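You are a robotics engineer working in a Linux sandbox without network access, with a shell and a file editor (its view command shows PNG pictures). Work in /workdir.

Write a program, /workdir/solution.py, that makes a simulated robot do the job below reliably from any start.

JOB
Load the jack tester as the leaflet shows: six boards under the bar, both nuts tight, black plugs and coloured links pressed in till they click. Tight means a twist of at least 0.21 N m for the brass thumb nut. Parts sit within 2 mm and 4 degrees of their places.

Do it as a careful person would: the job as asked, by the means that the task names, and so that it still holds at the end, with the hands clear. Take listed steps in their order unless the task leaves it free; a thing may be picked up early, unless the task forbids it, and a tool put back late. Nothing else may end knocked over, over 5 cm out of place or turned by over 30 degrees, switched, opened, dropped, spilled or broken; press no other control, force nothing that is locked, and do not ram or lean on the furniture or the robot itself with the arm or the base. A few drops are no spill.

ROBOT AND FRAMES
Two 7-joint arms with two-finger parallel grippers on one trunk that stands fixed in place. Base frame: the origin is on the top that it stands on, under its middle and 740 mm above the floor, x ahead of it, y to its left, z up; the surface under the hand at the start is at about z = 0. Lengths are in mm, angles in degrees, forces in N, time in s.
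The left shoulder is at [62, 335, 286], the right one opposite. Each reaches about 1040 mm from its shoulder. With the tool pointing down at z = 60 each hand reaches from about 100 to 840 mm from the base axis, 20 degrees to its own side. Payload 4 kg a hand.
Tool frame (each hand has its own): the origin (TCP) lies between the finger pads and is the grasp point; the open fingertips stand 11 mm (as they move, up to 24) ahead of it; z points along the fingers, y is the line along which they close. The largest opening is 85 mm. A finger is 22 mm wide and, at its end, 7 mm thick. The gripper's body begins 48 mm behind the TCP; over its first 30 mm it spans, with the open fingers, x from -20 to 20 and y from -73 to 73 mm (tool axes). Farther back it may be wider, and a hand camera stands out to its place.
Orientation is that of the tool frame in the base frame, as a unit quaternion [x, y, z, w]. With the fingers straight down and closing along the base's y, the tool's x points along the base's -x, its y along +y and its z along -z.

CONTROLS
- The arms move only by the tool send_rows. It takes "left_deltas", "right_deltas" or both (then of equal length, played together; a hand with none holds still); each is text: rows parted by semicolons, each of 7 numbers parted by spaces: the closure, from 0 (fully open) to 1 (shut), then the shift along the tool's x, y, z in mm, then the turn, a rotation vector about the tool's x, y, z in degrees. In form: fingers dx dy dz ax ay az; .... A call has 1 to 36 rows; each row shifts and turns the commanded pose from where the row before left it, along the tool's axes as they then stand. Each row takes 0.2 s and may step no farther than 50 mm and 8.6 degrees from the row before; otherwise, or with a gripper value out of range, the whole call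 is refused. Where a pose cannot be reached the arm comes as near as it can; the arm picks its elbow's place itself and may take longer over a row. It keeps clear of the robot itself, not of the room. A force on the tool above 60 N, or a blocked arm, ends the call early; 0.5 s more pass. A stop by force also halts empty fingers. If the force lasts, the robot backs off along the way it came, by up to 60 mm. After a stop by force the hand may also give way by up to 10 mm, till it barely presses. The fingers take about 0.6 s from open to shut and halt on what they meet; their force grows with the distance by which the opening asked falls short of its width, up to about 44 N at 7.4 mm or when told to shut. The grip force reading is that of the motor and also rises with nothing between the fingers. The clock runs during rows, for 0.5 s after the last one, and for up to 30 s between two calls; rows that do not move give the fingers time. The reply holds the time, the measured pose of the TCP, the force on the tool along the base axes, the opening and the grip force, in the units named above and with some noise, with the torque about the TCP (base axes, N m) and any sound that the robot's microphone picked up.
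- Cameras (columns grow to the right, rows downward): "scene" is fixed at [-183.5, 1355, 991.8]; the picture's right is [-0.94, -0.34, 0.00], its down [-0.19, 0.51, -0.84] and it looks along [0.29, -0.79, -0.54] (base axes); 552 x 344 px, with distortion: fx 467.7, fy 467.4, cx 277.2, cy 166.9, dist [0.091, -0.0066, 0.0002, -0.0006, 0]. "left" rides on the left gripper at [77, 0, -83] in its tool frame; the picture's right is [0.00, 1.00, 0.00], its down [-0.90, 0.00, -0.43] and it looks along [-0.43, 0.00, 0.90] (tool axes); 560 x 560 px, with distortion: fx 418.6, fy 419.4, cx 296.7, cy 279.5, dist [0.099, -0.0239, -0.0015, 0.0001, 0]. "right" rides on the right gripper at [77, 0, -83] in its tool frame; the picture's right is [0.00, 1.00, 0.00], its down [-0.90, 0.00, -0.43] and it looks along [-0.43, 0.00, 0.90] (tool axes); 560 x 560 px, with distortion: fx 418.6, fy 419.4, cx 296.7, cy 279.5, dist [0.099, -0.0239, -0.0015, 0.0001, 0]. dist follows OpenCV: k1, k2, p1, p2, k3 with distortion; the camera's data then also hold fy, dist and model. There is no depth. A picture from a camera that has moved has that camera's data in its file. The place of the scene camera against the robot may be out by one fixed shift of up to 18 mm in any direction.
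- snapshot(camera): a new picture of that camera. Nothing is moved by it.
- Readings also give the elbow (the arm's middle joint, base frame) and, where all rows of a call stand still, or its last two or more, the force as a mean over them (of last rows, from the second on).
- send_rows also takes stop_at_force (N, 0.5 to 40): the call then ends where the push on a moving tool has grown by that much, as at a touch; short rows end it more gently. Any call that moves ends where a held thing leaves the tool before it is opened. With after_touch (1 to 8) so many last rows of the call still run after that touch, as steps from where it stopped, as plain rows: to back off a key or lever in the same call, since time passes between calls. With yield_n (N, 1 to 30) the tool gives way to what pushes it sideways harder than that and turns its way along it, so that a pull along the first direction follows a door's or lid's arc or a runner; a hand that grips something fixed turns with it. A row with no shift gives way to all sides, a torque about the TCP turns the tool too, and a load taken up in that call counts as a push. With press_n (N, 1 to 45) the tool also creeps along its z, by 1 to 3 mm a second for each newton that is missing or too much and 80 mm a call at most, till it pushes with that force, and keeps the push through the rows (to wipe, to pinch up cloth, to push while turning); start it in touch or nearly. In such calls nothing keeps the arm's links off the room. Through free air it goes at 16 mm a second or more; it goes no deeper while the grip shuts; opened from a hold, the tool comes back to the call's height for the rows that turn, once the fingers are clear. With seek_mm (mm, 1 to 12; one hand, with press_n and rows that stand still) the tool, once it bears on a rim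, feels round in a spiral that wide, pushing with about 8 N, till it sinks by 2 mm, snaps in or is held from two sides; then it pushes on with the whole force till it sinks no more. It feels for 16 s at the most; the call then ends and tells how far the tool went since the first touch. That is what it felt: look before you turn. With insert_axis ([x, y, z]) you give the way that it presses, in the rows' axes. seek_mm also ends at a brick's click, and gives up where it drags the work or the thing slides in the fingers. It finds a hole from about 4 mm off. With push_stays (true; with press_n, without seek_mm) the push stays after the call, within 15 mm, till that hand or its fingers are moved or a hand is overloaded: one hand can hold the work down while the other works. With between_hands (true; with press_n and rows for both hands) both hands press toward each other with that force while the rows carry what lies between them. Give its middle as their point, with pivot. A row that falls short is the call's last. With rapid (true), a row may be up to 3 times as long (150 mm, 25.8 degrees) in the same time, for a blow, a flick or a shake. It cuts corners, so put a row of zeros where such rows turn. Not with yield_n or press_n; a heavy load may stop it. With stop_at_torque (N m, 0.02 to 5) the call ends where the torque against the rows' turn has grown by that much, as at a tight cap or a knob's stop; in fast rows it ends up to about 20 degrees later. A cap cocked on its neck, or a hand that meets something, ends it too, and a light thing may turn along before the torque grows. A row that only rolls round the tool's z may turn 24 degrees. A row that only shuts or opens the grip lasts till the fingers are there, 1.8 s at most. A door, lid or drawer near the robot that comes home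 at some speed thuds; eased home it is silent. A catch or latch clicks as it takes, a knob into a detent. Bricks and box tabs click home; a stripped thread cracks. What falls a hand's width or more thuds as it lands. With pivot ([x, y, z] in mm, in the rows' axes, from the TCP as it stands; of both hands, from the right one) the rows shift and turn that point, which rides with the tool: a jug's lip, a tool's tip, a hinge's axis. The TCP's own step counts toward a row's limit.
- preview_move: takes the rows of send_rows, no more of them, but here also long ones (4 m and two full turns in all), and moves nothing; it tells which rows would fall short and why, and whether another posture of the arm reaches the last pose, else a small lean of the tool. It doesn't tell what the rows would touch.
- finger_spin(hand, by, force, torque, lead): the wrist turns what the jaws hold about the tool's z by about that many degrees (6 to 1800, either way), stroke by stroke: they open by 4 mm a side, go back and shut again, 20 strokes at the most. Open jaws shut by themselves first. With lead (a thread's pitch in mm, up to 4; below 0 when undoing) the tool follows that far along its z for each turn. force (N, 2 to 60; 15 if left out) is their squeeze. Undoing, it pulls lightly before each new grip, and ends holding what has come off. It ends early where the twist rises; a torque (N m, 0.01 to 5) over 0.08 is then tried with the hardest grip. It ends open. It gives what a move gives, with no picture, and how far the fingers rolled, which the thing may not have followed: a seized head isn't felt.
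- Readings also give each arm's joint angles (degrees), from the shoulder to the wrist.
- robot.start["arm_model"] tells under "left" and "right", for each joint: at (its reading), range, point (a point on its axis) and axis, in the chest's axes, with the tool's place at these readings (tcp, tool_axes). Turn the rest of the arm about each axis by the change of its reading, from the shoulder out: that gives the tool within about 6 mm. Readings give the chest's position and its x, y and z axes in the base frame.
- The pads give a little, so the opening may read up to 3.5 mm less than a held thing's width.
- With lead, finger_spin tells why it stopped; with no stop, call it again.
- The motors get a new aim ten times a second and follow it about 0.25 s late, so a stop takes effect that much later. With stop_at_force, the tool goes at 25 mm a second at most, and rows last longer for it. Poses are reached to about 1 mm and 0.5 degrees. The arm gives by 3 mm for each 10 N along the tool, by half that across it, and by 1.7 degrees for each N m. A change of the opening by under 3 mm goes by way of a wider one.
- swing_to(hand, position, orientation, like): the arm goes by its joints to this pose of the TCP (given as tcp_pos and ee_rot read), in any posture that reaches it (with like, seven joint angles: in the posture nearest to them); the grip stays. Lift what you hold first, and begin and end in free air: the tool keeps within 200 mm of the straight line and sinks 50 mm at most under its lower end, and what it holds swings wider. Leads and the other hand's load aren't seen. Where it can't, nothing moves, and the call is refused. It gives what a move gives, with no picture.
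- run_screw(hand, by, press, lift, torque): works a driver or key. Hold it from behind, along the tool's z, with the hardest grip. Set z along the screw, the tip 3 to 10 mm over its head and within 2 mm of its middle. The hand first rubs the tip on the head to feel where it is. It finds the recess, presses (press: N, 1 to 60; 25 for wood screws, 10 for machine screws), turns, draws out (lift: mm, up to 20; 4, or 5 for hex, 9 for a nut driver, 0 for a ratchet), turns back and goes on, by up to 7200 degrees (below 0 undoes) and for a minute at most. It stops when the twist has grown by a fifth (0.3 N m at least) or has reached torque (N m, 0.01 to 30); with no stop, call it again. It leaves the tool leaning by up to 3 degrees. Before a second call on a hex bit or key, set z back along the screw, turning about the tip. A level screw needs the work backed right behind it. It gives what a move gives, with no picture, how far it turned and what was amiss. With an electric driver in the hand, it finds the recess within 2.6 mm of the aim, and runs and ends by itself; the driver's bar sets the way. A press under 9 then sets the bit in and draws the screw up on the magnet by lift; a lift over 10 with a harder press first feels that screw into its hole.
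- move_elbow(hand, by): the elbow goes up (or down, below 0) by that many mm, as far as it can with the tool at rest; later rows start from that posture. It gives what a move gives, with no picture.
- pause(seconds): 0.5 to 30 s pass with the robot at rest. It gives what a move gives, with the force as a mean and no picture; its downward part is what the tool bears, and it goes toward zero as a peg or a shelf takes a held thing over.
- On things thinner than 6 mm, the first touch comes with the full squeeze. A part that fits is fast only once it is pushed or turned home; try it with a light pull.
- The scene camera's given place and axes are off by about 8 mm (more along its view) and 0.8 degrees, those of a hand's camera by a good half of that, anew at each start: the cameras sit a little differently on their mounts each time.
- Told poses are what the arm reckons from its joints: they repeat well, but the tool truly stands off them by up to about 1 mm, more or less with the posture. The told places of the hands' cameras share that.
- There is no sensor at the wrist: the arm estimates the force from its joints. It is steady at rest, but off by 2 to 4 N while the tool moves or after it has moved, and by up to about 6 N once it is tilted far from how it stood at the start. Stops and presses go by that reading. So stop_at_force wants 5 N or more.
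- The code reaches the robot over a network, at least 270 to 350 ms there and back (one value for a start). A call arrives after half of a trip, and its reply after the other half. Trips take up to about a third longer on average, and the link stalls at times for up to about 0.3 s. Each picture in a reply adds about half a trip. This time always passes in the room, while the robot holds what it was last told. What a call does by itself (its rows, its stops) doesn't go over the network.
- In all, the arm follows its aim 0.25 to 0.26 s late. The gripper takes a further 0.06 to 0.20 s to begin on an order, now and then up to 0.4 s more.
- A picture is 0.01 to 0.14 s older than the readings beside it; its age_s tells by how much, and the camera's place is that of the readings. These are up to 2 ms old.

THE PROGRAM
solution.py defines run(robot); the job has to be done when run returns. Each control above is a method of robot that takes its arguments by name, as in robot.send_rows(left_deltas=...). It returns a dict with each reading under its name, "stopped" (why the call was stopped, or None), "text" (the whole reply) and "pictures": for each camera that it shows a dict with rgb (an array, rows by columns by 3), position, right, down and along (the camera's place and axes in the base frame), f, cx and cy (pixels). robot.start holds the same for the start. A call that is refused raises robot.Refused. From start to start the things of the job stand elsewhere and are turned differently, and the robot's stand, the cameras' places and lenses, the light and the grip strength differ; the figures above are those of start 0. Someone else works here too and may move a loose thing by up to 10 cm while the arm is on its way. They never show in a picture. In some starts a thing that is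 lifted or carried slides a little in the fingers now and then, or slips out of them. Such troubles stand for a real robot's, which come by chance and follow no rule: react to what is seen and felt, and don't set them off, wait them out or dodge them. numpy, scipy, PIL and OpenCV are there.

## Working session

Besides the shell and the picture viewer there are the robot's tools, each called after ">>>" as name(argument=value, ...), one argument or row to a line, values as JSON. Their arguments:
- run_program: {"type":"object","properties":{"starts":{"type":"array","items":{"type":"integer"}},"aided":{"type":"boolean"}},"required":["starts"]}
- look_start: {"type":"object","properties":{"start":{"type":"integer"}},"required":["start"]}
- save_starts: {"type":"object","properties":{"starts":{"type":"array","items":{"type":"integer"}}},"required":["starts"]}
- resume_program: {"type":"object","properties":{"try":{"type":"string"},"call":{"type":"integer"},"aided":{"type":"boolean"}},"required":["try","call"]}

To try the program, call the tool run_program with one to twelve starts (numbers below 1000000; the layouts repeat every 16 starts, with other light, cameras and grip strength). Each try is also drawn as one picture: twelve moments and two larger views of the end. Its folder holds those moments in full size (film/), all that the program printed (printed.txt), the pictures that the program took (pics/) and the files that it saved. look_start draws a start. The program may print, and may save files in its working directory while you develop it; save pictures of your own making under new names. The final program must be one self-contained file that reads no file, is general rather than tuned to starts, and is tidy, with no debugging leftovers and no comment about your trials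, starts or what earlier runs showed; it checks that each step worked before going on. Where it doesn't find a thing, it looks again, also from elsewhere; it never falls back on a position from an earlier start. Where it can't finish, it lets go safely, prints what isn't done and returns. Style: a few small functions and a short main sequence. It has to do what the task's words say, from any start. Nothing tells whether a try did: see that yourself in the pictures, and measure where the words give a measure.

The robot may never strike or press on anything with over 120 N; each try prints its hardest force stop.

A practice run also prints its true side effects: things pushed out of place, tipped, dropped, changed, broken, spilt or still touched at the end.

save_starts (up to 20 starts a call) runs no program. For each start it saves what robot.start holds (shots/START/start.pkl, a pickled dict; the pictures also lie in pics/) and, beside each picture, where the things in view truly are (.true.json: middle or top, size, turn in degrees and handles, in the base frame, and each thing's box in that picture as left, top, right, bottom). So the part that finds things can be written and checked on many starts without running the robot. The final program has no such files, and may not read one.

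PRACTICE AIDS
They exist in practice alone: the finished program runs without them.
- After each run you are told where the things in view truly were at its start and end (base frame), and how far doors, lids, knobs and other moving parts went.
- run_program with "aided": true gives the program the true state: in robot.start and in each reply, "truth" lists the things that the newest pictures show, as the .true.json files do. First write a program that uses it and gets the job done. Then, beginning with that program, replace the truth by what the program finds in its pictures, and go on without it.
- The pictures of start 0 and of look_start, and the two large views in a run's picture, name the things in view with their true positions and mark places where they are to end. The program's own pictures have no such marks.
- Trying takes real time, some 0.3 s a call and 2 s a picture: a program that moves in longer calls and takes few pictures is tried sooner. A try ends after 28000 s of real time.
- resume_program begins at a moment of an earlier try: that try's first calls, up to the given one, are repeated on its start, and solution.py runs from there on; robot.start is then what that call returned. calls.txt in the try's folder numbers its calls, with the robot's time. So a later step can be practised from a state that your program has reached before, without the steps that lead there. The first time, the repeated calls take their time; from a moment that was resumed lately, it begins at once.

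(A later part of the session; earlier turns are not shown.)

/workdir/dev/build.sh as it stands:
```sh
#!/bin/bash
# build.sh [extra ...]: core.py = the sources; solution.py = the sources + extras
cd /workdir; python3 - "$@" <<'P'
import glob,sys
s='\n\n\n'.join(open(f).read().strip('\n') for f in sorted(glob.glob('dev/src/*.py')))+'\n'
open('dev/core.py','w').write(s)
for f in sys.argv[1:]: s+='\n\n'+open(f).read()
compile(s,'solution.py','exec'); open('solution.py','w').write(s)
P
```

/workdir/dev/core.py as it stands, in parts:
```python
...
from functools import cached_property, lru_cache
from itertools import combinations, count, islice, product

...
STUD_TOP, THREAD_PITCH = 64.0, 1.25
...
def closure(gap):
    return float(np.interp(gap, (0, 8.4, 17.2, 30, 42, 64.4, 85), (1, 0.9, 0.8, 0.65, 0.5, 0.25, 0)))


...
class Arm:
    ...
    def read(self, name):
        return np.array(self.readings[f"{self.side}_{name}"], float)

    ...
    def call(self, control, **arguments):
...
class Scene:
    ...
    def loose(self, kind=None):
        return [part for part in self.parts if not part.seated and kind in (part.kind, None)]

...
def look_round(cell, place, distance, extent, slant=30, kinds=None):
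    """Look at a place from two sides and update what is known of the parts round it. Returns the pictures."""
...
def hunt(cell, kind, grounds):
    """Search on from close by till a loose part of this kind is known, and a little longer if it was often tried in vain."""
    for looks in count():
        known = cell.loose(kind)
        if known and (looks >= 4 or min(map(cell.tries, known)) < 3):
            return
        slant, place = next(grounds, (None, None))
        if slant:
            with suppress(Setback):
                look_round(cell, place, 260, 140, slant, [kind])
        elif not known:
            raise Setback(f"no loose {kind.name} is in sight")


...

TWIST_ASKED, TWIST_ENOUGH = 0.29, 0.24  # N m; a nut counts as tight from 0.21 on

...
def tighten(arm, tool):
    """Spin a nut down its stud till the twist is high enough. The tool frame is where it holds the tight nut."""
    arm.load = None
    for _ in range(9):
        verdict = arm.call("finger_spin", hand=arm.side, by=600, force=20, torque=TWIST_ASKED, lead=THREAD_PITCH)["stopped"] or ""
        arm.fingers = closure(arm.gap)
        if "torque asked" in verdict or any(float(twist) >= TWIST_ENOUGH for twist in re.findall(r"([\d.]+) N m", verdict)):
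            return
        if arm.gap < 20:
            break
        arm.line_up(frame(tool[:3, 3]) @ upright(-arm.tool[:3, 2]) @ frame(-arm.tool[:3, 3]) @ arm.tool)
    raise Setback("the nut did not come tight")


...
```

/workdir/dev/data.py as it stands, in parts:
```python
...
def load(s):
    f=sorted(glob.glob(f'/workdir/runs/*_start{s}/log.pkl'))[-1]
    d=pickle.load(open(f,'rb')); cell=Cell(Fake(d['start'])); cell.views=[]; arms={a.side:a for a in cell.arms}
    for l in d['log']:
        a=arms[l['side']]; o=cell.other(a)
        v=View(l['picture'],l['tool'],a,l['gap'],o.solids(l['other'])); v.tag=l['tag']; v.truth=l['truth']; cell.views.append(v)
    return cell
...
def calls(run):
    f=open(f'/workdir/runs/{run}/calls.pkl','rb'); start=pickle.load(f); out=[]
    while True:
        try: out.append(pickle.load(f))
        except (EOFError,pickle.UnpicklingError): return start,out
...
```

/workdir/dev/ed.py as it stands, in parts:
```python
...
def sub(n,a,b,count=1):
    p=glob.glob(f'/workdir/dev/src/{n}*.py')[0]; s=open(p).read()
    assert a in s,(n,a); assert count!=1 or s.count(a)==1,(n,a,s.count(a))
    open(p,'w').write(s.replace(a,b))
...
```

```bash
cd /workdir/dev; cat src/70_plan.py src/40_view.py src/45_fit.py
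```

```text
# ---------------------------------------------------------------- planning grips

HOVER = 70.0
MOST_LEAN = 66.0
ALL_TILTS = np.arange(-165, 181, 15)
SKEWS = list(product(range(-12, 13, 3), range(-24, 25, 12), range(-30, 31, 6)))  # shift, lean and twist of a grip


class Hold:
    """A pair of faces that a part can be gripped by.

    In each of the frames the fingers close along y and reach down to z = 0. The face is given by its
    ranges of x and z there; `share` is how much of it the pads cover in a good grip.
    """

    def __init__(self, frames, width, face, share, tilts, cost=0.0):
        tilts, face = np.array(tilts), lattice(face[0], (0, 0), face[1], 2)
        height = 11 * (np.abs(np.sin(np.radians(tilts))) + np.abs(np.cos(np.radians(tilts))))
        tools = frame(np.outer(height, Z)) @ turned(Y, 180 + tilts) @ frame((11 - tip_reach(width)) * Z)
        self.tools = combined(frames, tools)
        self.faces = np.repeat(carry(frames, np.vstack([face - width / 2 * Y, face + width / 2 * Y])), len(tilts), 0)
        self.width, self.share, self.cost = width, share, cost

    def firmness(self, tools, faces):
        x, _, z = np.moveaxis(carry(inv(tools), faces), -1, 0)
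        depth = np.minimum(11 - np.abs(x), tip_reach(self.width) - z)
        return np.minimum(1, np.mean(np.split(ramp(depth, 0.5, 3), 2, -1), -1).min(0) / self.share)


@lru_cache(maxsize=None)
def holds_of(kind):
    """Those that cost 5 or more are only good for laying the part down elsewhere."""
    sideways, endways = turned(Z, 90), turned(X, 90)
    if kind is BOARD:
        return [Hold(combined(frame((0, 8, 10.9)), ROLLS), 11, ((0, 0), (0, 7)), 0.65, [0, -15, 15, -30, 30]),
                Hold(combined(frame((0, 4, -9)), sideways, HALF_TURN), 30, ((-17, 17), (10, 10)), 0.4, ALL_TILTS, 5)]
    if kind is BAR:
        middle, ends = (frame(np.outer(places, X)) for places in ((0, -20, 20, -40, 40), (-65, 65, -90, 90, -115, 115, -135, 135)))
        across = combined(turned(X, np.array([0, 180])), frame(-6 * Z), HALF_TURN)
        return [Hold(combined(middle, across), 26, ((-20, 20), (2, 10)), 0.3, [0, -15, 15, -30, 30]),
                Hold(combined(ends, across), 26, ((-20, 20), (2, 10)), 0.3, [0, -30, 30], 5),
                Hold(combined(np.vstack([middle, ends]), HALF_TURN, endways, frame(-4 * Z), HALF_TURN), 8,
                     ((-20, 20), (0, 17)), 0.3, [0, -30, 30], 5)]
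    if kind is NUT:
        return [Hold(combined(frame(-3 * Z), ROLLS), 28, ((0, 0), (1, 10)), 0.7, ALL_TILTS),
                Hold(combined(ROLLS, endways, frame(-6 * Z), HALF_TURN), 15, ((-6, 6), (0, 12)), 0.5, [0], 5)]
    if kind is PLUG:
        return [Hold(combined(frame(-5 * Z), ROLLS), 13, ((0, 0), (-2, 24)), 0.5, ALL_TILTS),
                Hold(combined(ROLLS, endways, frame(-5 * Z), HALF_TURN), 43, ((0, 0), (5, 5)), 1, [0], 6)]
    return [Hold(HALF_TURN, 13, ((-12, 12), (0, 19)), 0.4, ALL_TILTS),
            Hold(combined(sideways, HALF_TURN), 33, ((-2, 2), (0, 19)), 0.5, ALL_TILTS, 1),
            Hold(combined(HALF_TURN, endways, frame(-5 * Z), HALF_TURN), 39, ((-8, 8), (5, 5)), 1, [0], 6)]


@dataclass(eq=False)
class Grip:
    part: Part
    cost: float
    tool: np.ndarray
    in_hand: np.ndarray  # the part's pose in the tool frame once the fingers have squared it up
    askew: np.ndarray  # how it moves in the tool frame as they do
    hold: Hold
    gap: float
    arm: Arm = None
    joints: np.ndarray = None  # the posture in which the hand hovers before it


def levelled(part):
    """The part's pose, a round one rolled about its own axis till its y axis is level."""
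    roll = np.degrees(np.arctan2(part.pose[2, 1], part.pose[2, 0])) if part.kind.round else 0
    return part.pose @ turned(Z, roll)


def skew_cost(skew):
    return np.ceil(np.abs(skew) @ (2, 1, 1) / 12)


def free_grips(part, solids, skew=(0, 0, 0), spare=1.2):
    """The grips on a part that leave the hand some room to spare, each as deep as it can be."""
    pose, grips, (shift, lean, twist) = levelled(part), [], skew
    for hold, margin in product(holds_of(part.kind), (5, 2)):
        gap = hold.width + 2 * margin + abs(twist) / 2.5 + abs(lean) / 6
        pinch = frame((tip_reach(hold.width) - 5) * Z)
        askew = pinch @ frame(turn=(lean, 0, twist)) @ inv(pinch)
        tools, faces = pose @ hold.tools @ frame(shift * X) @ askew, carry(pose, hold.faces)
        closing = frame((tip_reach(hold.width) - tip_reach(gap)) * Z)
        fine = (tools[:, 2, 2] < -0.42) & (np.abs(tools[:, 2, 1]) < 0.8)
        tools, faces = tools[fine], faces[fine]
        room = np.full(len(tools), -np.inf)
        for least_lift in (0, 0, 1.5, 2, 3, 3, 0):
            tight = (room < spare) & (hold.firmness(tools, faces) > 0.35)
            room[tight] = hand_clearance(tools[tight] @ closing, gap, solids, 4)
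            tight &= room < spare
            ups = unit(Z - tools[tight, 2, 1, None] * tools[tight, :3, 1])
            tools[tight, :3, 3] += ups * np.maximum(spare + 0.1 - room[tight], least_lift)[:, None]
        firmness = hold.firmness(tools, faces)
        fine = (room >= spare) & (firmness > 0.35)
        tools, firmness = tools[fine], firmness[fine]
        way = np.array([hand_clearance(tools @ frame(-back * Z), gap, solids, 8) for back in (6, 15, 30, 50, HOVER)])
        cost = (hold.cost + skew_cost(skew) + 3 * (1 - firmness) + (5 - margin) / 4 + (8 - way.mean(0)) / 3
                + 5 * np.abs(tools[:, 2, 1]) + 2 * (1 + tools[:, 2, 2])
                + np.maximum(0, norm(tools[:, :2, 3] - pose[:2, 3], axis=1) - 15) / 30)
        grips += [Grip(part, cost[n], tools[n], askew @ inv(tools[n]) @ part.pose, askew, hold, gap)
                  for n in np.flatnonzero(way.min(0) >= spare)]
    return grips


def best_posture(arm, starts, ends, solids, like):
    """For straight strokes: the cheapest posture at the start of each that keeps the arm clear, and its cost."""
    joints, cost = arm.chain.stroke_strain(starts, ends)
    cost = cost + np.nan_to_num(norm(joints - like, axis=-1)) / 150
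    possible = np.isfinite(cost)
    postures = np.stack([joints[possible], arm.chain.inverse(ends)[possible]])
    room = clearance(arm.chain.balls(postures), solids, Chain.RADII, 30).min(0)
    cost[possible] += np.where(room < 8, np.inf, (30 - room) / 15)
    pick = np.arange(len(cost)), cost.argmin(1)
    return joints[pick], cost[pick]


def reachable(cell, grips, solids):
    """The grips that an arm can make, the cheapest first; those like one that was tried before cost more."""
    options, tools = [], np.array([grip.tool for grip in grips]).reshape(-1, 4, 4)
    for arm in cell.arms if grips else []:
        joints, cost = best_posture(arm, tools @ frame(-HOVER * Z), tools, solids, arm.joints)
        for tried_by, tried in cell.tried_grips:
            apart, alike = norm((tools - tried)[:, :3, 3], axis=1), np.abs(tools[:, :3, 1] @ tried[:3, 1]) > 0.97
            cost += 3 * alike * (apart < 5) + (tried_by is arm) * (apart < 30)
        options += [replace(grip, cost=grip.cost + cost[n], arm=arm, joints=joints[n])
                    for n, grip in enumerate(grips) if np.isfinite(cost[n])]
    return sorted(options, key=lambda grip: grip.cost)


def placings(grip, poses, height, lean, solids):
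    """The ways to lower a part, so gripped, into one of these poses: cost, pose and the posture above it."""
    tools, gap = poses @ inv(grip.in_hand), grip.hold.width + 8
    tools = tools[angle_between(tools[:, :3, 2], -Z) < lean]
    room = np.minimum(hand_clearance(tools, gap, solids, 8), hand_clearance(tools @ frame(-30 * Z), gap, solids, 8))
    tools, room = tools[room > 0.8], room[room > 0.8]
    if not len(tools):
        return []
    joints, cost = best_posture(grip.arm, moved(tools, (height + 20) * Z), tools, solids, grip.joints)
    cost += (8 - room) / 8 + 3 * (1 + tools[:, 2, 2]) - tools[:, 2, 0]
    return [(cost[n], tools[n] @ grip.in_hand, joints[n]) for n in np.argsort(cost) if np.isfinite(cost[n])]


def seatings(grip, seat, solids):
    return placings(grip, seat.poses, seat.height, seat.lean, solids) if grip.hold.cost < 5 else []


def direct_grip(grips, seat, solids):
    """Which of these grips takes a part to its seat best, or None."""
    grips = [grip for grip in grips if grip.part.kind is seat.kind
             and angle_between((seat.poses @ inv(grip.in_hand))[:, :3, 2], -Z).min() < seat.lean]
    best, least = None, np.inf
    for n, grip in enumerate(grips[:80]):
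        if grip.cost > least or (best and n > 25):
            break
        for cost, _, _ in seatings(grip, seat, solids)[:1]:
            if grip.cost + cost < least:
                best, least = grip, grip.cost + cost
    return best


def laying(kind, in_hand):
    """How to turn a held part to lay it on the bench, and the cost of what is then left to do."""
    options, back = [], -in_hand[2, :3]
    for up, tipping, cost in kind.lays + [(back, 0, 20)]:
        if kind.round and up[2] == 0:
            up = unit(back * (1, 1, 0) + 1e-6 * X)
        lean = angle_between(up, back)
        excess = max(0, lean - MOST_LEAN + 5)
        if excess <= tipping:
            up = turned(unit(np.cross(up, back)), excess)[:3, :3] @ up
            options.append((cost + lean / 40 + excess / 10 + 3 * abs(in_hand[1, :3] @ up), upright(up)))
    return min(options, key=lambda option: option[0])


def plan_grip(cell, part, seat, skewness=0, spare=1.2):
    """The best grip on a part, askew only if it has to be, and whether it will do for seating the part."""
    solids, way, grips = cell.obstacles(part), cell.way_out(part), []
    for level in range(skewness + 1):
        fresh = [grip for skew in SKEWS if skew_cost(skew) == level for grip in free_grips(part, solids, skew, spare)
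                 if not way.any() or min(abs(grip.tool[:3, 1] @ way), -grip.tool[2, 2]) > 0.98]
        grips = sorted(grips + reachable(cell, fresh, solids), key=lambda grip: grip.cost)
        if grips and grips[0].cost < 9 + level:
            break
    direct = direct_grip(grips, seat, solids)
    if direct and direct.cost < grips[0].cost + 6:
        return direct, True
    return min(grips, key=lambda grip: grip.cost + laying(part.kind, grip.in_hand)[0], default=None), False


def layings(cell, grip, seat):
    """Placings of a held part on the bare bench: first those from which it can go straight to its seat."""
    part, second_best = grip.part, []
    solids, attitude = cell.obstacles(part), laying(part.kind, grip.in_hand)[1]
    points, radii = hand_balls(grip.hold.width + 8)
    lowest = min(carry(attitude, part.kind.points)[:, 2].min(),
                 (carry(attitude @ inv(grip.in_hand), points)[:, 2] - radii).min() - 1)
    spots = carry(cell.tester, np.array(list(product(range(-200, 261, 20), range(-560, 561, 20), [3.0]))))
    room = clearance(spots[:, None], [solid for solid in solids if solid is not BENCH], enough=60)
    worth = room / 10 - norm(spots - grip.arm.tool[:3, 3], axis=1) / 120 - 4 * ramp(spots[:, 0], 200, 80)
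    worth -= 9 * (np.abs(norm((spots - grip.arm.chain.shoulder)[:, :2], axis=1) - 500) > 230)
    for _, tried in cell.tried_grips[-4:-1]:
        worth -= 3 * (norm(spots - tried[:3, 3], axis=1) < 60)
    for _ in range(16):
        spot = spots[worth.argmax()]
        worth[norm(spots - spot, axis=1) < 70] = -np.inf
        ways = placings(grip, combined(frame((*spot[:2], -lowest)), ROLLS[::2], attitude), 25, MOST_LEAN, solids)
        ways = [way for way in ways if clearance(carry(way[1], part.kind.points) + Z, solids) > 0]
        second_best += ways[:1]
        for way in ways:
            laid = Part(part.kind, cell.flattened(Part(part.kind, way[1]), 60, 20))
            if part.kind is not seat.kind or (
                    laid.pose is not None and direct_grip(reachable(cell, free_grips(laid, solids), solids), seat, solids)):
                yield way
                break
    yield from second_best
# ---------------------------------------------------------------- pictures

ANY = (-9, 9)
PALETTE = {  # the mix of red, green and blue that it stands out by; ranges of redness, blueness and brightness
    "white": ((1.8, 0, 0), (-0.12, 0.1), (-0.15, 0.1), (0.25, 9)),
    "paper": ((1, 0, 0), (-0.02, 0.15), (-0.25, -0.07), (-0.4, 9)),
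    "steel": ((0.7, 0.3, 0.5), (-0.15, 0.1), (-0.15, 0.1), (-0.3, 9)),
    "pin": ((1, 0, 0), (-0.25, 0.3), (-0.9, 0.1), (-0.9, 9)),
    "black": ((0, -0.5, -0.5), (-0.15, 0.2), (-0.2, 0.2), (-9, -0.35)),
    "hole": ((-1, 0, 0), ANY, ANY, (-9, 0)),
    "brass": ((1, 0, -1), (-0.1, 0.35), (-1.1, -0.2), ANY),
    "yellow": ((1, 0, -1), (-0.1, 0.25), (-9, -0.2), ANY),
    "orange": ((0, 0, -1), (0.15, 0.9), (-9, -0.15), ANY),
    "red": ((1, -1, 0), (0.4, 9), (-0.2, 0.15), ANY),
    "blue": ((0, -1.5, 1.5), ANY, (0.28, 9), ANY)}
COLOURS = list(PALETTE)
CHANNELS = np.array([entry[0] for entry in PALETTE.values()], np.float32)
RANGES = np.array([entry[1:] for entry in PALETTE.values()], np.float32)


def ramp(value, low, high):
    return np.clip((value - low) / (high - low), 0, 1)


class View:
    """A hand camera's picture, with where it was taken from."""

    def __init__(self, picture, tool, arm, gap, blockers):
        self.rgb, self.arm = cv2.GaussianBlur(picture["rgb"], (0, 0), 0.6), arm
        self.brightness = float(np.percentile(self.rgb[::4, ::4, 1], 55))
        self.matrix = np.array([[picture["f"], 0, picture["cx"]],
                                [0, picture.get("fy", picture["f"]), picture["cy"]], [0, 0, 1]])
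        self.lens = np.array(picture.get("dist", np.zeros(5)), float)
        axes = np.array([picture["right"], picture["down"], picture["along"]]).T
        self.told = frame(tool[:3, 3], Rotation.from_matrix(axes @ CAMERA[:3, :3].T).as_rotvec(degrees=True))
        self.blockers = blockers + placed(finger_solids(round(gap)), self.tool)

    @property
    def tool(self):
        return self.arm.correction @ self.told

    @property
    def camera(self):
        return self.tool @ self.arm.mount

    @property
    def eye(self):
        return self.camera[:3, 3]

    def project(self, points, pose=np.eye(4)):
        """The pixels of points that are given in the frame `pose`."""
        x, y, depth = np.moveaxis(carry((inv(self.camera) @ pose).astype(points.dtype), points), -1, 0)
        x, y = x / np.maximum(depth, 5), y / np.maximum(depth, 5)
        k1, k2, p1, p2, k3 = self.lens.tolist()
        (fx, _, cx), (_, fy, cy), _ = self.matrix.tolist()
        r2 = np.minimum(x * x + y * y, 1.3)
        swell = 1 + r2 * (k1 + r2 * (k2 + r2 * k3)) + 2 * (p1 * y + p2 * x)
        return np.stack([(x * swell + p2 * r2) * fx + cx, (y * swell + p1 * r2) * fy + cy], -1)

    def on_level(self, pixels, height):
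        """The points at a height that these pixels show."""
        flat = cv2.undistortPoints(np.reshape(pixels, (-1, 1, 2)).astype(float), self.matrix, self.lens)[:, 0]
        return self.slid(carry(self.camera, np.c_[flat, np.ones(len(flat))]), height)

    def slid(self, points, height):
        """Points moved along their lines of sight to a height."""
        eye = self.eye
        return eye + (points - eye) * ((height - eye[2]) / np.minimum(points[..., 2] - eye[2], -0.02))[..., None]

    def shows(self, points, cover=()):
        """Which points are in the picture and not behind anything."""
        pixels = self.project(points)
        framed = ((pixels >= 3) & (pixels < np.array(self.rgb.shape[1::-1]) - 3)).all(-1)
        return framed & ~hidden(self.eye, points, self.blockers + list(cover))

    def scale(self, point):
        """Pixels per mm at a point."""
        camera = self.camera
        return self.matrix[0, 0] / max((point - camera[:3, 3]) @ camera[:3, 2], 20)

    def merit(self, point):
        """How well the picture can show a point: near is good, and from straight above there is glare."""
        return self.scale(point) * (0.5 + ramp(angle_between(self.eye - point, Z), 10, 25))

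    def sample(self, pixels):
        """The colours at these pixels, without the camera's cast."""
        flat = pixels.reshape(-1, pixels.shape[-2], 2).astype(np.float32)
        values = cv2.remap(self.rgb, flat, None, cv2.INTER_LINEAR, borderValue=(0, 255, 0))
        return values.reshape(pixels.shape[:-1] + (3,)) * self.arm.gains

    def likeness(self, samples, colours):
        """How well samples fit colours of the palette, from 0 to 1."""
        red, green, blue = np.moveaxis(np.log(samples + 6), -1, 0)
        traits = red - green, blue - green, green - float(np.log(self.brightness + 6))
        off = np.float32(0)
        for n, (trait, soft) in enumerate(zip(traits, (0.15, 0.13, 0.45))):
            off = np.maximum(off, np.maximum(RANGES[:, n, 0][colours] - trait, trait - RANGES[:, n, 1][colours]) / soft)
        return 1 - np.minimum(off, 1)
# ---------------------------------------------------------------- fitting shapes to pictures

def rim(solid, eye, spacing):
    """Points on the outline of one solid as the eye sees it, and the outward normals there."""
    rays = solid.points - eye
    ahead = unit(rays.mean(0))
    across = np.linalg.svd(ahead[None])[2][1:]
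    loop = cv2.convexHull((rays @ across.T / (rays @ ahead)[:, None]).astype(np.float32), returnPoints=False)[:, 0]
    corners, sides = rays[loop], rays[np.roll(loop, -1)] - rays[loop]
    normals = np.cross(sides, unit(corners + sides / 2))
    run = np.r_[0, np.cumsum(norm(normals, axis=1))]
    count = max(6, round(run[-1] / spacing))
    share, n = np.modf(np.interp((np.arange(count) + 0.5) * run[-1] / count, run, np.arange(len(run))))
    n = n.astype(int)
    return eye + corners[n] + share[:, None] * sides[n], unit(normals[n]) * -np.sign(normals[n] @ ahead)[:, None]


def outline(solids, eye, spacing, margin=0.6):
    """Points, outward normals and inner colours of the colour borders that the eye sees on a body."""
    rims = {n: rim(solid, eye, spacing) for n, solid in enumerate(solids) if solid.colour}
    points, normals = (np.vstack(arrays) for arrays in zip(*rims.values()))
    owners = np.repeat(list(rims), [len(points) for points, _ in rims.values()])
    hits = first_hits(eye, np.vstack([points + step * normals for step in (-margin, 0.05, margin)]), solids)
    inner, beside, outer = np.where(np.isfinite(hits.min(1)), hits.argmin(1), -1).reshape(3, -1)
    colours = np.array([COLOURS.index(solid.colour) if solid.colour else -1 for solid in solids] + [-1])
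    keep = (inner == owners) & (colours[beside] != colours[owners]) & (colours[outer] != colours[owners])
    return points[keep], normals[keep], colours[owners[keep]]


def spacing_for(solids):
    return 0.5 + norm(solids[0].high - solids[0].low) / 60


def seen_outline(view, solids, pose, cover):
    """The part of a body's outline that the picture shows, and its share of the whole."""
    points, normals, colours = outline(solids, carry(inv(pose), view.eye[None])[0], spacing_for(solids))
    keep = view.shows(carry(pose, np.vstack([points + normals, points - normals])), cover).reshape(2, -1).all(0)
    return points[keep], normals[keep], colours[keep], keep.sum() / max(len(keep), 1)


def find_edges(view, points, normals, colours, reach):
    """How far along each normal the picture shows that colour's border, and how clearly (0 to 1)."""
    pixels = view.project(points)
    across = view.project(points + normals) - pixels
    scale = norm(across, axis=1)
    steps = np.arange(-2 * reach - 3, 2 * reach + 4) / 2
    profile = view.sample(pixels[:, None] + steps[:, None] * unit(across)[:, None])
    signal = np.einsum("nsc,nc->ns", profile, CHANNELS[colours])
    drop, steps = signal[:, :-4] - signal[:, 4:], steps[3:-3]
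    drop = np.where(colours[:, None] == COLOURS.index("pin"), np.abs(drop), drop)  # metal may look light or dark
    before, here, after = drop[:, :-2], drop[:, 1:-1], drop[:, 2:]
    strength = here / (profile[:, 3:-3].mean(-1) + 15) * ((here >= before) & (here > after))
    pick = np.arange(len(points)), (np.sqrt(np.maximum(strength - 0.05, 0)) * np.exp(-0.7 * (steps / reach) ** 2)).argmax(1)
    fine = 0.25 * (after - before)[pick] / np.maximum((2 * here - before - after)[pick], 1e-6)
    return (steps[pick[1]] + fine.clip(-0.25, 0.25)), scale, ramp(strength[pick], 0.05, 0.2)


def levers(points, normals, origin):
    """How far points move along their normals for each mm of shift and each degree of turn about the origin."""
    return np.c_[normals, np.radians(np.cross(points - origin, normals))]


def edge_equations(view, border, pose, reach):
    """Weighted points, normals and misses of an outline against the picture."""
    points, normals = carry(pose, border[0]), border[1] @ pose[:3, :3].T
    miss, scale, clarity = find_edges(view, points, normals, border[2], reach)
    weight = np.sqrt(clarity / (1 + (miss / (0.25 * reach)) ** 2))
    return points, normals * (scale * weight)[:, None], miss * weight


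def calibrate(arm, views, tester):
    """Fit the camera's mount to the nest and the open fingers; returns where this arm finds the tester."""
    nest, pads, start = nest_shape(), pad_shape(), tester
    for reach in (30, 30, 20, 12, 8, 6, 5, 5, 3, 3, 2, 2):
        slack = np.array([30, 30, 0.01 if reach > 3 else 1, 0.03, 0.03, 5, 4, 4, 6, 0.4, 0.4, 0.4])
        rows = [np.diag(1 / slack)]
        misses = [np.concatenate(offset(tester, start) + offset(np.eye(4), inv(arm.mount) @ CAMERA)) / slack]
        for view, on_bench in product(views, (1, 0) if reach < 6 else (1,)):
            border = seen_outline(view, nest, tester, []) if on_bench else outline(pads, arm.mount[:3, 3], 1)
            points, normals, miss = edge_equations(view, border, tester if on_bench else view.tool, reach)
            local = carry(inv(view.camera), points), normals @ view.camera[:3, :3]
            trust = 0.25 if on_bench else 1
            rows.append(trust * np.c_[on_bench * levers(points, normals, tester[:3, 3]), -levers(*local, 0)])
            misses.append(trust * miss)
        step = np.linalg.lstsq(np.vstack(rows), np.concatenate(misses), rcond=None)[0]
        tester, arm.mount = moved(tester, step[:3], step[3:6]), arm.mount @ frame(step[6:9], step[9:])
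    spots = carry(tester, lattice((15, 30), (-100, 100), (DECK, DECK), 5))
    deck = np.vstack([view.sample(view.project(spots))[view.shows(spots)] for view in views])
    deck = deck[deck[:, 1] <= np.median(deck[:, 1])]
    arm.gains = (arm.gains * DECK_TINT / np.median(deck / deck[:, 1:2], 0)).astype(np.float32)
    return tester


def fit(solids, pose, views, cover, slack=(20, 20, 5, 15, 15, 30), axes=np.eye(3), reach=3.0):
    """Move a body onto its edges in the pictures. Slack is how far it may shift and turn about these axes."""
    start, stiffness = pose, np.kron(np.eye(2), axes.T) / np.array(slack)[:, None]
    scales = [view.scale(pose[:3, 3]) for view in views]
    for n, span in enumerate((reach, reach, reach / 2, 1, 0.7)):
        if n % 2 == 0:
            borders = [seen_outline(view, solids, pose, cover) for view in views]
        rows, misses = [stiffness], [stiffness @ np.concatenate(offset(pose, start))]
        for view, scale, border in zip(views, scales, borders):
            if len(border[0]):
                points, normals, miss = edge_equations(view, border, pose, max(2, round(span * scale)))
                rows.append(0.5 * min(scales) / scale * levers(points, normals, pose[:3, 3]))
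                misses.append(0.5 * min(scales) / scale * miss)
        step = np.linalg.lstsq(np.vstack(rows), np.concatenate(misses), rcond=None)[0]
        pose = moved(pose, step[:3], step[3:])
    return pose


def agreement(solids, pose, view, cover):
    """How many mm of a body's outline the picture bears out, how many are in sight, and what share of all that is."""
    points, normals, colours, visible = seen_outline(view, solids, pose, cover)
    if not len(points):
        return 0.0, 0.0, 0.0
    points, normals = carry(pose, points), normals @ pose[:3, :3].T
    miss, scale, clarity = find_edges(view, points, normals, colours, max(2, round(view.scale(pose[:3, 3]))))
    close = ramp(np.abs(miss) / np.maximum(1, 0.5 * scale), 2, 0.6)
    like = view.likeness(view.sample(view.project(points - 1.3 * normals)), colours)
    return np.sum(clarity * close * like) * spacing_for(solids), len(points) * spacing_for(solids), visible
```

```bash
cd /workdir; cat dev/x_log.py; cat dev/hooks.py; cat dev/harness.py | head -120; ls runs | tail -30
```

```text
import pickle as _pk, time as _tm, sys as _sys
_sys.path.insert(0, '/workdir/dev')
import harness as _h
_run = run
def run(robot): _h.main(globals(), _run, robot)
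wrap(None,'fill',lambda cell,seat:f"=== {seat.kind.name} y={(seat.poses[0]-cell.tester)[1,3]:.0f}")
wrap(None,'survey',None,lambda res,b,cell,*a:' '.join(desc(cell,p) for p in cell.loose()))
wrap('Scene','find_parts')
wrap('Scene','review',lambda cell,*a:list(cell.parts),lambda res,b,cell,*a:' '.join(['-'+desc(cell,p) for p in b if not any(q.kind is p.kind and norm(q.middle-p.middle)<6 for q in cell.parts)]+['+'+desc(cell,p) for p in cell.parts if not any(q.kind is p.kind and norm(q.middle-p.middle)<6 for q in b)]))
wrap(None,'take',lambda cell,part,seat:desc(cell,part))
wrap(None,'take_hold',lambda cell,g:f"{g.arm.side} w{g.hold.width} gap{g.gap:.0f} cost{g.cost:.1f} tilt{angle_between(g.tool[:3,2],-Z):.0f} skew{vec(g.askew)[[3,5]]} at{g.tool[:3,3]}",keep=False)
wrap(None,'lay_down',lambda cell,arm,seat:'')
wrap(None,'put_in')
wrap(None,'do_step')
wrap(None,'audit',lambda *a:'')
wrap(None,'measure_load',lambda cell,arm,views:arm.load.in_hand,lambda res,b,cell,arm,views:f"{arm.load.part.kind.name} lean{angle_between(arm.tool[:3,2],-Z):.0f} nv{len(views)} s{res.score:.2f} {off(b,inv(arm.tool)@res.pose)}")
wrap(None,'lower',None,lambda res,b,arm,goal:f"{off(goal,arm.load.part.pose)}",keep=False)
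for _n in ('set_in','click_in'): wrap(None,_n,None,lambda res,b,arm,goal:f"{res} {off(goal,arm.load.part.pose)}",keep=False)
wrap('Seat','misfit',None,None,keep=False)
wrap(None,'is_seated',None,lambda res,*a:res)
"""dev only: trace, state snapshots (states/N_name.pkl), resume"""
import pickle,time,builtins,os,io,sys,glob,traceback
import numpy as np, cv2
class P(pickle.Pickler):
    def persistent_id(s,o):
        n=type(o).__name__
        if n=='Kind': return ('kind',o.name)
        if n=='Hold': return ('hold',)+next((k.name,i) for k in s.G['KINDS'] for i,h in enumerate(s.G['holds_of'](k)) if h is o)
        if n=='Logged': return ('robot',)
        if isinstance(o,type) and s.G.get(o.__name__) is o and o.__name__!='Rotation': return ('class',o.__name__)
        if isinstance(o,np.ndarray) and o.ndim==3 and o.dtype==np.uint8: return ('rgb',s.files[id(o)])
class U(pickle.Unpickler):
    def persistent_load(s,p):
        K={k.name:k for k in s.G['KINDS']}
        if p[0]=='kind': return K[p[1]]
        if p[0]=='hold': return s.G['holds_of'](K[p[1]])[p[2]]
        if p[0]=='robot': return s.robot
        if p[0]=='class': return s.G[p[1]]
        return p[1]
FILES={}
def lazy(G):
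    V=G['View']
    def get(v):
        r=v.__dict__['rgb']
        if isinstance(r,str):
            v.file=f=r; r=v.__dict__['rgb']=cv2.GaussianBlur(np.load(f),(0,0),0.6); FILES[id(r)]=f
        return r
    V.rgb=property(get,lambda v,x:v.__dict__.__setitem__('rgb',x))
def load(f,G,robot=None):
    lazy(G); u=U(open(f,'rb')); u.G=G; u.robot=robot; return u.load()
class Logged:
    def __init__(s,robot):
        s._r=robot; s.start=robot.start; s.Refused=robot.Refused; s._f=open('trace.txt','w'); s._n=0; s._t=time.time(); s._p=open('calls.pkl','wb'); s.last=None; s.truth=None
        if 'arm_model' not in s.start: s.start=dict(s.start,arm_model=pickle.load(open('/workdir/shots/0/start.pkl','rb'))['arm_model'])
        pickle.dump({k:v for k,v in s.start.items() if k!='pictures'},s._p)
    def note(s,*a): print('      #',*a,file=s._f,flush=True)
    def __getattr__(s,name):
        if name.startswith('__'): raise AttributeError(name)
        def f(**k):
            if os.path.exists('/workdir/STOP') or time.time()-s._t>LIMIT: raise KeyboardInterrupt
            s._n+=1; t=time.time()
            try: r=getattr(s._r,name)(**k)
            except s.Refused as e:
                s._n-=1; print(name,'REFUSED',e,file=s._f,flush=True); pickle.dump((name,k,str(e)),s._p); raise
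            side=k.get('hand') or k.get('camera') or ('left' if 'left_deltas' in k else 'right')
            o={a:b for a,b in k.items() if a not in('hand','camera','left_deltas','right_deltas','like','position','orientation')}
            line=f"{s._n} [{t-s._t:.0f}+{time.time()-t:.1f}] {name[:5]} {side[0]}"
            if name=='send_rows': line+=f" n={k[side+'_deltas'].count(';')+1}"
            if 'time' in r:
                ex=[l for l in r['text'].split('\n') if not l.startswith(('time','left_','right_','chest','truth')) and 'joints allow' not in l]
                line+=f" {o or ''} t={r['time']} p={r[side+'_tcp_pos']} F={r[side+'_force']} gap={r[side+'_finger_gap']}/{r[side+'_grasp_force']} q={[round(v) for v in r[side+'_joint angles']]} {' | '.join(ex)}"
            print(line.replace(', ',','),file=s._f,flush=True)
            if name=='snapshot':
                s.last=os.path.abspath(f'raw/{s._n}.npy'); np.save(s.last,r['pictures'][side]['rgb']); s.truth=r.get('truth')
            pickle.dump((name,k,{a:b for a,b in r.items() if a!='pictures'}),s._p); s._p.flush()
            return r
        return f
LIMIT=float(open('/workdir/dev/limit').read())
def main(G,run,robot):
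    cv2.setNumThreads(1)
    r=Logged(robot); os.makedirs('raw',exist_ok=True); os.makedirs('states',exist_ok=True)
    def pr(*a):
        r.note('PRINT',*a)
        if not G.get('QUIET',True) or str(a[0]).startswith(('Not','The')): builtins.print(*a)
    G['print']=pr; G['note']=r.note; np.set_printoptions(precision=1,suppress=True,linewidth=200)
    init=G['View'].__init__
    def vinit(v,*a): init(v,*a); FILES[id(v.rgb)]=r.last; v.truth=r.truth; v.n=r._n
    G['View'].__init__=vinit
    vec=lambda T:np.concatenate(G['offset'](np.eye(4),T)); off=lambda A,B:np.concatenate(G['offset'](A,B))
    def save(name,*o):
        p=P(open(f'states/{r._n}_{name}.pkl','wb')); p.G=G; p.files=FILES; p.dump(o)
    def desc(cell,p): return f"{p.kind.name}{(p.pose-cell.tester)[:3,3].round().astype(int).tolist()}t{G['angle_between'](p.pose[:3,2],G['Z']):.0f}s{p.score:.2f}".replace(' ','')
    def wrap(owner,name,before=None,after=None,keep=True):
        d=G if owner is None else None
        f=G.get(name) if d else getattr(G[owner],name,None)
        if f is None: return
        def g(*a,**k):
            if keep: save(name,*a)
            b=before(*a) if before else None
            if isinstance(b,str): r.note(name,b)
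            res=f(*a,**k)
            if after: r.note(name,'->',after(res,b,*a))
            return res
        if d: G[name]=g
        else: setattr(G[owner],name,g)
    exec(open('/workdir/dev/hooks.py').read(),dict(G,G=G,wrap=wrap,desc=desc,vec=vec,off=off,r=r))
    c=time.process_time()
    try: run(r)
    except KeyboardInterrupt: builtins.print('CUT OFF by the harness')
    except Exception: r.note(traceback.format_exc()); raise
    builtins.print('real %.0f s, cpu %.0f s'%(time.time()-r._t,time.process_time()-c))
014_start12
014_start4
015_start16
015_start17
015_start18
015_start19
015_start21
015_start22
015_start25
015_start26
015_start27
015_start28
015_start29
015_start31
016_start17
016_start31
017_start32
017_start34
017_start35
017_start36
017_start38
017_start39
017_start40
017_start41
017_start42
017_start43
017_start62
018_start42
019_start42
020_start42
```

```bash
cd /workdir; cat > /tmp/fs.py <<'E'
import pickle,glob,sys,re
for d in sorted(glob.glob('runs/%s_*'%sys.argv[1])):
    try: calls=pickle.load(open(d+'/calls.pkl','rb'))
    except Exception as e: print(d,e); continue
    print(d, type(calls), len(calls))
    print(calls[5] if not isinstance(calls,dict) else list(calls)[:5])
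    break
E
python3 /tmp/fs.py 017 | cut -c1-1500; grep -h finger_spin runs/017_start42/trace.txt | cut -c1-420
```

```text
runs/017_start32 <class 'dict'> 23
['stopped', 'text', 'time', 'left_tcp_pos', 'left_ee_rot']
```

```bash
cd /workdir; for d in runs/017_start42 runs/017_start32 runs/017_start39; do echo $d; grep -h " finge " $d/trace.txt | sed -e 's/q=\[[^]]*\]//' -e "s/{'by[^}]*}//" | cut -c1-420; done
```

```text
runs/017_start42
313 [691+23.1] finge l  t=694.4 p=[296.9,136.9,88.6] F=[0.5,0.4,-0.1] gap=41.6/0.0  fingers rolled: 600.0 | strokes: 4
319 [720+36.8] finge l  t=757.4 p=[297.1,136.7,81.2] F=[0.5,0.4,0.2] gap=41.6/0.1  fingers rolled: 600.0 | strokes: 5
324 [760+40.0] finge l  t=810.2 p=[296.9,136.9,80.7] F=[1.4,-0.1,0.1] gap=41.6/0.0  fingers rolled: 600.0 | strokes: 5
326 [801+81.4] finge l  t=875.1 p=[296.1,136.1,78.8] F=[0.0,-0.4,-0.1] gap=42.1/0.0  fingers rolled: 481.0 | strokes: 6
328 [884+72.5] finge l  t=911.8 p=[297.0,137.0,84.9] F=[0.4,0.5,0.5] gap=42.9/0.0  fingers rolled: 270.0 | strokes: 4 | stopped: the twist at the wrist rose to the torque asked for
360 [1007+28.6] finge r  t=1006.7 p=[296.8,-147.3,87.4] F=[0.9,-2.1,0.6] gap=41.6/0.0  fingers rolled: 600.0 | strokes: 4
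363 [1037+31.5] finge r  t=1055.4 p=[297.1,-146.6,80.2] F=[-0.6,-1.7,-0.3] gap=41.6/0.0  fingers rolled: 600.0 | strokes: 4
365 [1070+38.6] finge r  t=1112.8 p=[296.9,-146.8,79.4] F=[0.8,-2.3,0.1] gap=41.6/0.0  fingers rolled: 600.0 | strokes: 5
367 [1110+51.1] finge r  t=1166.0 p=[297.2,-146.5,81.3] F=[0.4,-2.3,-0.5] gap=42.1/0.1  fingers rolled: 600.0 | strokes: 5
373 [1165+50.5] finge r  t=1217.1 p=[296.6,-146.9,82.7] F=[1.0,-1.6,-1.3] gap=42.1/0.1  fingers rolled: 150.0 | strokes: 5 | stopped: the twist at the wrist rose to the torque asked for
runs/017_start32
349 [809+28.4] finge r  t=838.9 p=[297.2,137.2,90.6] F=[0.4,1.3,-0.2] gap=41.6/0.0  fingers rolled: 600.0 | strokes: 4
355 [842+41.7] finge r  t=902.9 p=[296.7,137.1,80.7] F=[1.3,1.5,-1.8] gap=41.2/0.1  fingers rolled: 600.0 | strokes: 5
361 [889+52.2] finge r  t=957.6 p=[296.8,137.4,80.2] F=[-0.7,2.9,-0.9] gap=41.2/0.1  fingers rolled: 600.0 | strokes: 5
364 [943+75.9] finge r  t=1002.1 p=[297.3,136.5,79.6] F=[1.2,2.6,0.0] gap=41.2/0.0  fingers rolled: 370.0 | strokes: 4 | stopped: the twist at the wrist rose to the torque asked for
521 [1270+43.9] finge l  t=1432.6 p=[296.5,-147.1,91.5] F=[-0.2,0.2,-1.1] gap=41.6/0.0  fingers rolled: 600.0 | strokes: 5
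527 [1319+43.7] finge l  t=1487.2 p=[296.0,-146.9,84.2] F=[0.4,0.2,0.9] gap=41.6/0.0  fingers rolled: 600.0 | strokes: 5
529 [1364+88.7] finge l  t=1536.0 p=[296.5,-147.1,83.6] F=[-0.2,0.1,0.7] gap=41.6/0.2  fingers rolled: 600.0 | strokes: 5
535 [1456+67.6] finge l  t=1610.4 p=[297.0,-147.0,84.1] F=[0.3,0.6,-0.1] gap=41.9/0.1  fingers rolled: 503.0 | strokes: 7 | stopped: the twist at the wrist rose to the torque asked for
runs/017_start39
312 [726+35.2] finge l  t=758.9 p=[296.6,136.8,88.5] F=[-0.5,-0.1,-0.2] gap=41.6/0.0  fingers rolled: 600.0 | strokes: 5
317 [765+30.7] finge l  t=812.0 p=[297.4,136.7,81.0] F=[-0.2,0.2,0.8] gap=41.2/0.1  fingers rolled: 600.0 | strokes: 5
322 [800+41.6] finge l  t=864.4 p=[297.2,136.7,79.8] F=[-0.4,-0.3,0.6] gap=41.2/0.1  fingers rolled: 600.0 | strokes: 4
324 [843+56.2] finge l  t=914.3 p=[297.0,136.5,81.9] F=[0.1,0.7,1.1] gap=41.6/0.2  fingers rolled: 371.0 | strokes: 5 | stopped: the twist at the wrist rose to the torque asked for
387 [1038+33.3] finge l  t=1101.0 p=[297.2,-147.3,87.4] F=[-1.0,-1.0,-1.6] gap=41.6/0.1  fingers rolled: 600.0 | strokes: 5
390 [1074+26.5] finge l  t=1151.7 p=[296.9,-147.3,80.5] F=[-1.9,-0.8,1.5] gap=41.2/0.1  fingers rolled: 600.0 | strokes: 5
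396 [1103+32.8] finge l  t=1206.0 p=[297.3,-147.6,80.2] F=[-0.6,-1.5,0.2] gap=41.2/0.0  fingers rolled: 600.0 | strokes: 5
401 [1139+37.5] finge l  t=1252.0 p=[297.0,-147.3,80.3] F=[-1.4,0.0,0.7] gap=41.2/0.0  fingers rolled: 372.0 | strokes: 4 | stopped: the twist at the wrist rose to the torque asked for
```

```bash
cd /workdir; for d in runs/018_start42 runs/019_start42; do echo $d; grep -h " finge " $d/trace.txt | sed -e 's/q=\[[^]]*\]//' -e 's/F=\[[^]]*\]//' -e 's/p=\[[^]]*\]//' | cut -c1-330; done; cat runs/01[457]_*/trace.txt | grep " finge " | grep -o "stopped: .*" | sed -e 's/[0-9.]\+/N/g' | sort | uniq -c;  cat runs/01[457]_*/trace.txt | grep " finge " | grep -o "stopped: .*" | grep "N m" | cut -c1-200
```

```text
runs/018_start42
8 [8+14.8] finge r {'by': 90,'force': 20,'torque': 0.21,'lead': 1.25} t=1257.0   gap=42.9/0.0  fingers rolled: 17.0 | strokes: 2 | stopped: the twist at the wrist rose to the torque asked for
10 [24+12.4] finge r {'by': 90,'force': 20,'torque': 0.25,'lead': 1.25} t=1266.9   gap=41.6/0.1  fingers rolled: 90.0 | strokes: 2
12 [37+13.0] finge r {'by': 90,'force': 20,'torque': 0.29,'lead': 1.25} t=1276.9   gap=41.6/0.0  fingers rolled: 90.0 | strokes: 2
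14 [51+18.0] finge r {'by': 90,'force': 20,'torque': 0.34,'lead': 1.25} t=1293.5   gap=42.1/0.0  fingers rolled: 90.0 | strokes: 2
25 [79+13.5] finge r {'by': 90,'force': 20,'torque': 0.21,'lead': 1.25} t=1321.8   gap=42.9/0.1  fingers rolled: 2.0 | strokes: 2 | stopped: the twist at the wrist rose to the torque asked for
27 [94+13.8] finge r {'by': 90,'force': 20,'torque': 0.25,'lead': 1.25} t=1335.1   gap=42.1/0.0  fingers rolled: 17.0 | strokes: 2 | stopped: the twist at the wrist rose to the torque asked for
29 [108+21.4] finge r {'by': 90,'force': 20,'torque': 0.29,'lead': 1.25} t=1353.3   gap=42.1/0.1  fingers rolled: 90.0 | strokes: 2
31 [131+16.6] finge r {'by': 90,'force': 20,'torque': 0.34,'lead': 1.25} t=1369.0   gap=42.1/0.1  fingers rolled: 90.0 | strokes: 2
runs/019_start42
11 [11+28.4] finge r {'by': 200,'force': 40,'torque': 0.25,'lead': 1.25} t=1262.4   gap=41.6/0.2  fingers rolled: 200.0 | strokes: 2
13 [41+31.3] finge r {'by': 200,'force': 40,'torque': 0.29,'lead': 1.25} t=1286.6   gap=41.6/0.1  fingers rolled: 200.0 | strokes: 2
15 [73+28.3] finge r {'by': 200,'force': 40,'torque': 0.29,'lead': 1.25} t=1309.8   gap=42.1/0.1  fingers rolled: 200.0 | strokes: 2
17 [103+53.5] finge r {'by': 200,'force': 40,'torque': 0.34,'lead': 1.25} t=1342.3   gap=41.6/0.1  fingers rolled: 200.0 | strokes: 3
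19 [157+49.1] finge r {'by': 200,'force': 40,'torque': 0.4,'lead': 1.25} t=1373.3   gap=42.1/0.1  fingers rolled: 200.0 | strokes: 3
21 [208+35.0] finge r {'by': 200,'force': 40,'torque': 0.48,'lead': 1.25} t=1395.1   gap=42.9/0.1  fingers rolled: 200.0 | strokes: 3
32 [258+26.8] finge r {'by': 200,'force': 40,'torque': 0.25,'lead': 1.25} t=1426.1   gap=42.1/0.0  fingers rolled: 32.0 | strokes: 2 | stopped: the twist at the wrist rose to the torque asked for
34 [285+39.8] finge r {'by': 200,'force': 40,'torque': 0.29,'lead': 1.25} t=1448.5   gap=42.1/0.0  fingers rolled: 200.0 | strokes: 3
36 [326+63.5] finge r {'by': 200,'force': 40,'torque': 0.29,'lead': 1.25} t=1481.3   gap=41.6/0.0  fingers rolled: 200.0 | strokes: 4
38 [391+57.6] finge r {'by': 200,'force': 40,'torque': 0.34,'lead': 1.25} t=1511.8   gap=42.1/0.1  fingers rolled: 200.0 | strokes: 4
40 [450+39.8] finge r {'by': 200,'force': 40,'torque': 0.4,'lead': 1.25} t=1533.8   gap=42.9/0.0  fingers rolled: 200.0 | strokes: 3
42 [491+38.7] finge r {'by': 200,'force': 40,'torque': 0.48,'lead': 1.25} t=1556.0   gap=42.1/0.1  fingers rolled: 200.0 | strokes: 3
     45 stopped: the twist at the wrist rose to the torque asked for
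```

```bash
cd /workdir; cat runs/*/trace.txt | grep " finge" | grep -o "stopped: .*" | sed -e 's/[0-9.]\+/N/g' | sort | uniq -c;  grep " finge" runs/*/trace.txt | grep "N m" | sed -e 's/q=\[[^]]*\]//' -e 's/F=\[[^]]*\]//' -e 's/p=\[[^]]*\]//' | cut -c1-330
```

```text
      1 stopped: it turns too hard,or the strokes slip,at about N N m
      2 stopped: the grip shut on nothing
     60 stopped: the twist at the wrist rose to the torque asked for
runs/010_start2/trace.txt:445 [1259+53.8] finge r {'by': 1800,'force': 15,'torque': 0.32,'lead': 1.25} t=1435.5   gap=41.9/0.1  fingers rolled: 254.0 | strokes: 4 | stopped: it turns too hard,or the strokes slip,at about 0.29 N m
```

```bash
cd /workdir/dev; cat ed.py; python3 - <<'E'
from ed import *
sub('80','TWIST_ASKED, TWIST_ENOUGH = 0.29, 0.24  # N m; a nut counts as tight from 0.21 on',
 'TWISTS = 5 * [0.29] + [0.27, 0.25, 0.24, 0.23, 0.22]  # N m, asked for in turn: tight is 0.21, and a weak grip slips early')
sub('80','''    for _ in range(9):
        verdict = arm.call("finger_spin", hand=arm.side, by=600, force=20, torque=TWIST_ASKED, lead=THREAD_PITCH)["stopped"] or ""
        arm.fingers = closure(arm.gap)
        if "torque asked" in verdict or any(float(twist) >= TWIST_ENOUGH for twist in re.findall(r"([\\d.]+) N m", verdict)):''',
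'''    for twist in TWISTS:
        verdict = arm.call("finger_spin", hand=arm.side, by=600, force=20, torque=twist, lead=THREAD_PITCH)["stopped"] or ""
        arm.fingers = closure(arm.gap)
        if "torque asked" in verdict or any(float(felt) >= 0.24 for felt in re.findall(r"([\\d.]+) N m", verdict)):''')
sub('65','''    for looks in count():
        known = cell.loose(kind)
        if known and (looks >= 4 or min(map(cell.tries, known)) < 3):
            return
        slant, place = next(grounds, (None, None))
        if slant:
            with suppress(Setback):
                look_round(cell, place, 260, 140, slant, [kind])
        elif not known:
            raise''','''    looks = 0
    while not cell.loose(kind) or (looks < 4 and min(map(cell.tries, cell.loose(kind))) >= 3):
        slant, place = next(grounds, (None, None))
        looks += 1
        if slant:
            with suppress(Setback):
                look_round(cell, place, 260, 140, slant, [kind])
        elif not cell.loose(kind):
            raise''')
sub('10','combinations, count, islice','combinations, islice')
E
./build.sh; cat > lint.py <<'E'
import ast,collections,sys
src=open('/workdir/dev/core.py').read(); t=ast.parse(src)
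uses=collections.Counter(n.id for n in ast.walk(t) if isinstance(n,ast.Name) and isinstance(n.ctx,ast.Load))
uses+=collections.Counter(n.attr for n in ast.walk(t) if isinstance(n,ast.Attribute) and isinstance(n.ctx,ast.Load))
for n in ast.walk(t):
    if isinstance(n,(ast.FunctionDef,ast.ClassDef)) and not uses[n.name] and n.name not in('run','__init__'): print('unused def',n.name)
    if isinstance(n,(ast.Import,ast.ImportFrom)):
        for a in n.names:
            if not uses[a.asname or a.name]: print('unused import',a.name)
    if isinstance(n,ast.Name) and isinstance(n.ctx,ast.Store) and not uses[n.id] and n.id!='_': print('unused name',n.id,n.lineno)
    if isinstance(n,ast.Attribute) and isinstance(n.ctx,ast.Store) and not uses[n.attr]: print('unused attr',n.attr)
    if isinstance(n,ast.FunctionDef):
        loc=collections.Counter(m.id for m in ast.walk(n) if isinstance(m,ast.Name) and isinstance(m.ctx,ast.Load))
        for a in n.args.args:
            if not loc[a.arg]: print('unused arg',n.name,a.arg)
        for m in ast.walk(n):
            if isinstance(m,ast.Name) and isinstance(m.ctx,ast.Store) and not loc[m.id] and m.id!='_': print('unused local',n.name,m.id)
import builtins
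defined={n.id for n in ast.walk(t) if isinstance(n,ast.Name) and isinstance(n.ctx,ast.Store)}|{n.name for n in ast.walk(t) if isinstance(n,(ast.FunctionDef,ast.ClassDef,ast.ExceptHandler))}|{n.arg for n in ast.walk(t) if isinstance(n,ast.arg)}|{a.asname or a.name for n in ast.walk(t) if isinstance(n,(ast.Import,ast.ImportFrom)) for a in n.names}|set(dir(builtins))
print('undefined',{n.id for n in ast.walk(t) if isinstance(n,ast.Name)}-defined)
L=sorted(((n.end_lineno-n.lineno+1,n.name) for n in ast.walk(t) if isinstance(n,ast.FunctionDef)),reverse=True); print(len(L),L[:6], 'maxline',max(map(len,src.split('\n'))), 'lines',src.count('\n'))
E
python3 lint.py; cmp core.py ../solution.py && echo clean
```

```text
import glob
def sub(n,a,b,count=1):
    p=glob.glob(f'/workdir/dev/src/{n}*.py')[0]; s=open(p).read()
    assert a in s,(n,a); assert count!=1 or s.count(a)==1,(n,a,s.count(a))
    open(p,'w').write(s.replace(a,b))
def cut(n,a,b,new):
    """replace from a up to (not including) b; b=None: to the end"""
    p=glob.glob(f'/workdir/dev/src/{n}*.py')[0]; s=open(p).read()
    i=s.index(a); j=len(s) if b is None else s.index(b,i+1)
    open(p,'w').write(s[:i]+new+s[j:])
unused arg room self
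undefined set()
202 [(32, 'route'), (28, 'free_grips'), (26, 'look'), (26, 'layings'), (22, 'holds_of'), (21, 'calibrate')] maxline 137 lines 1958
clean
```

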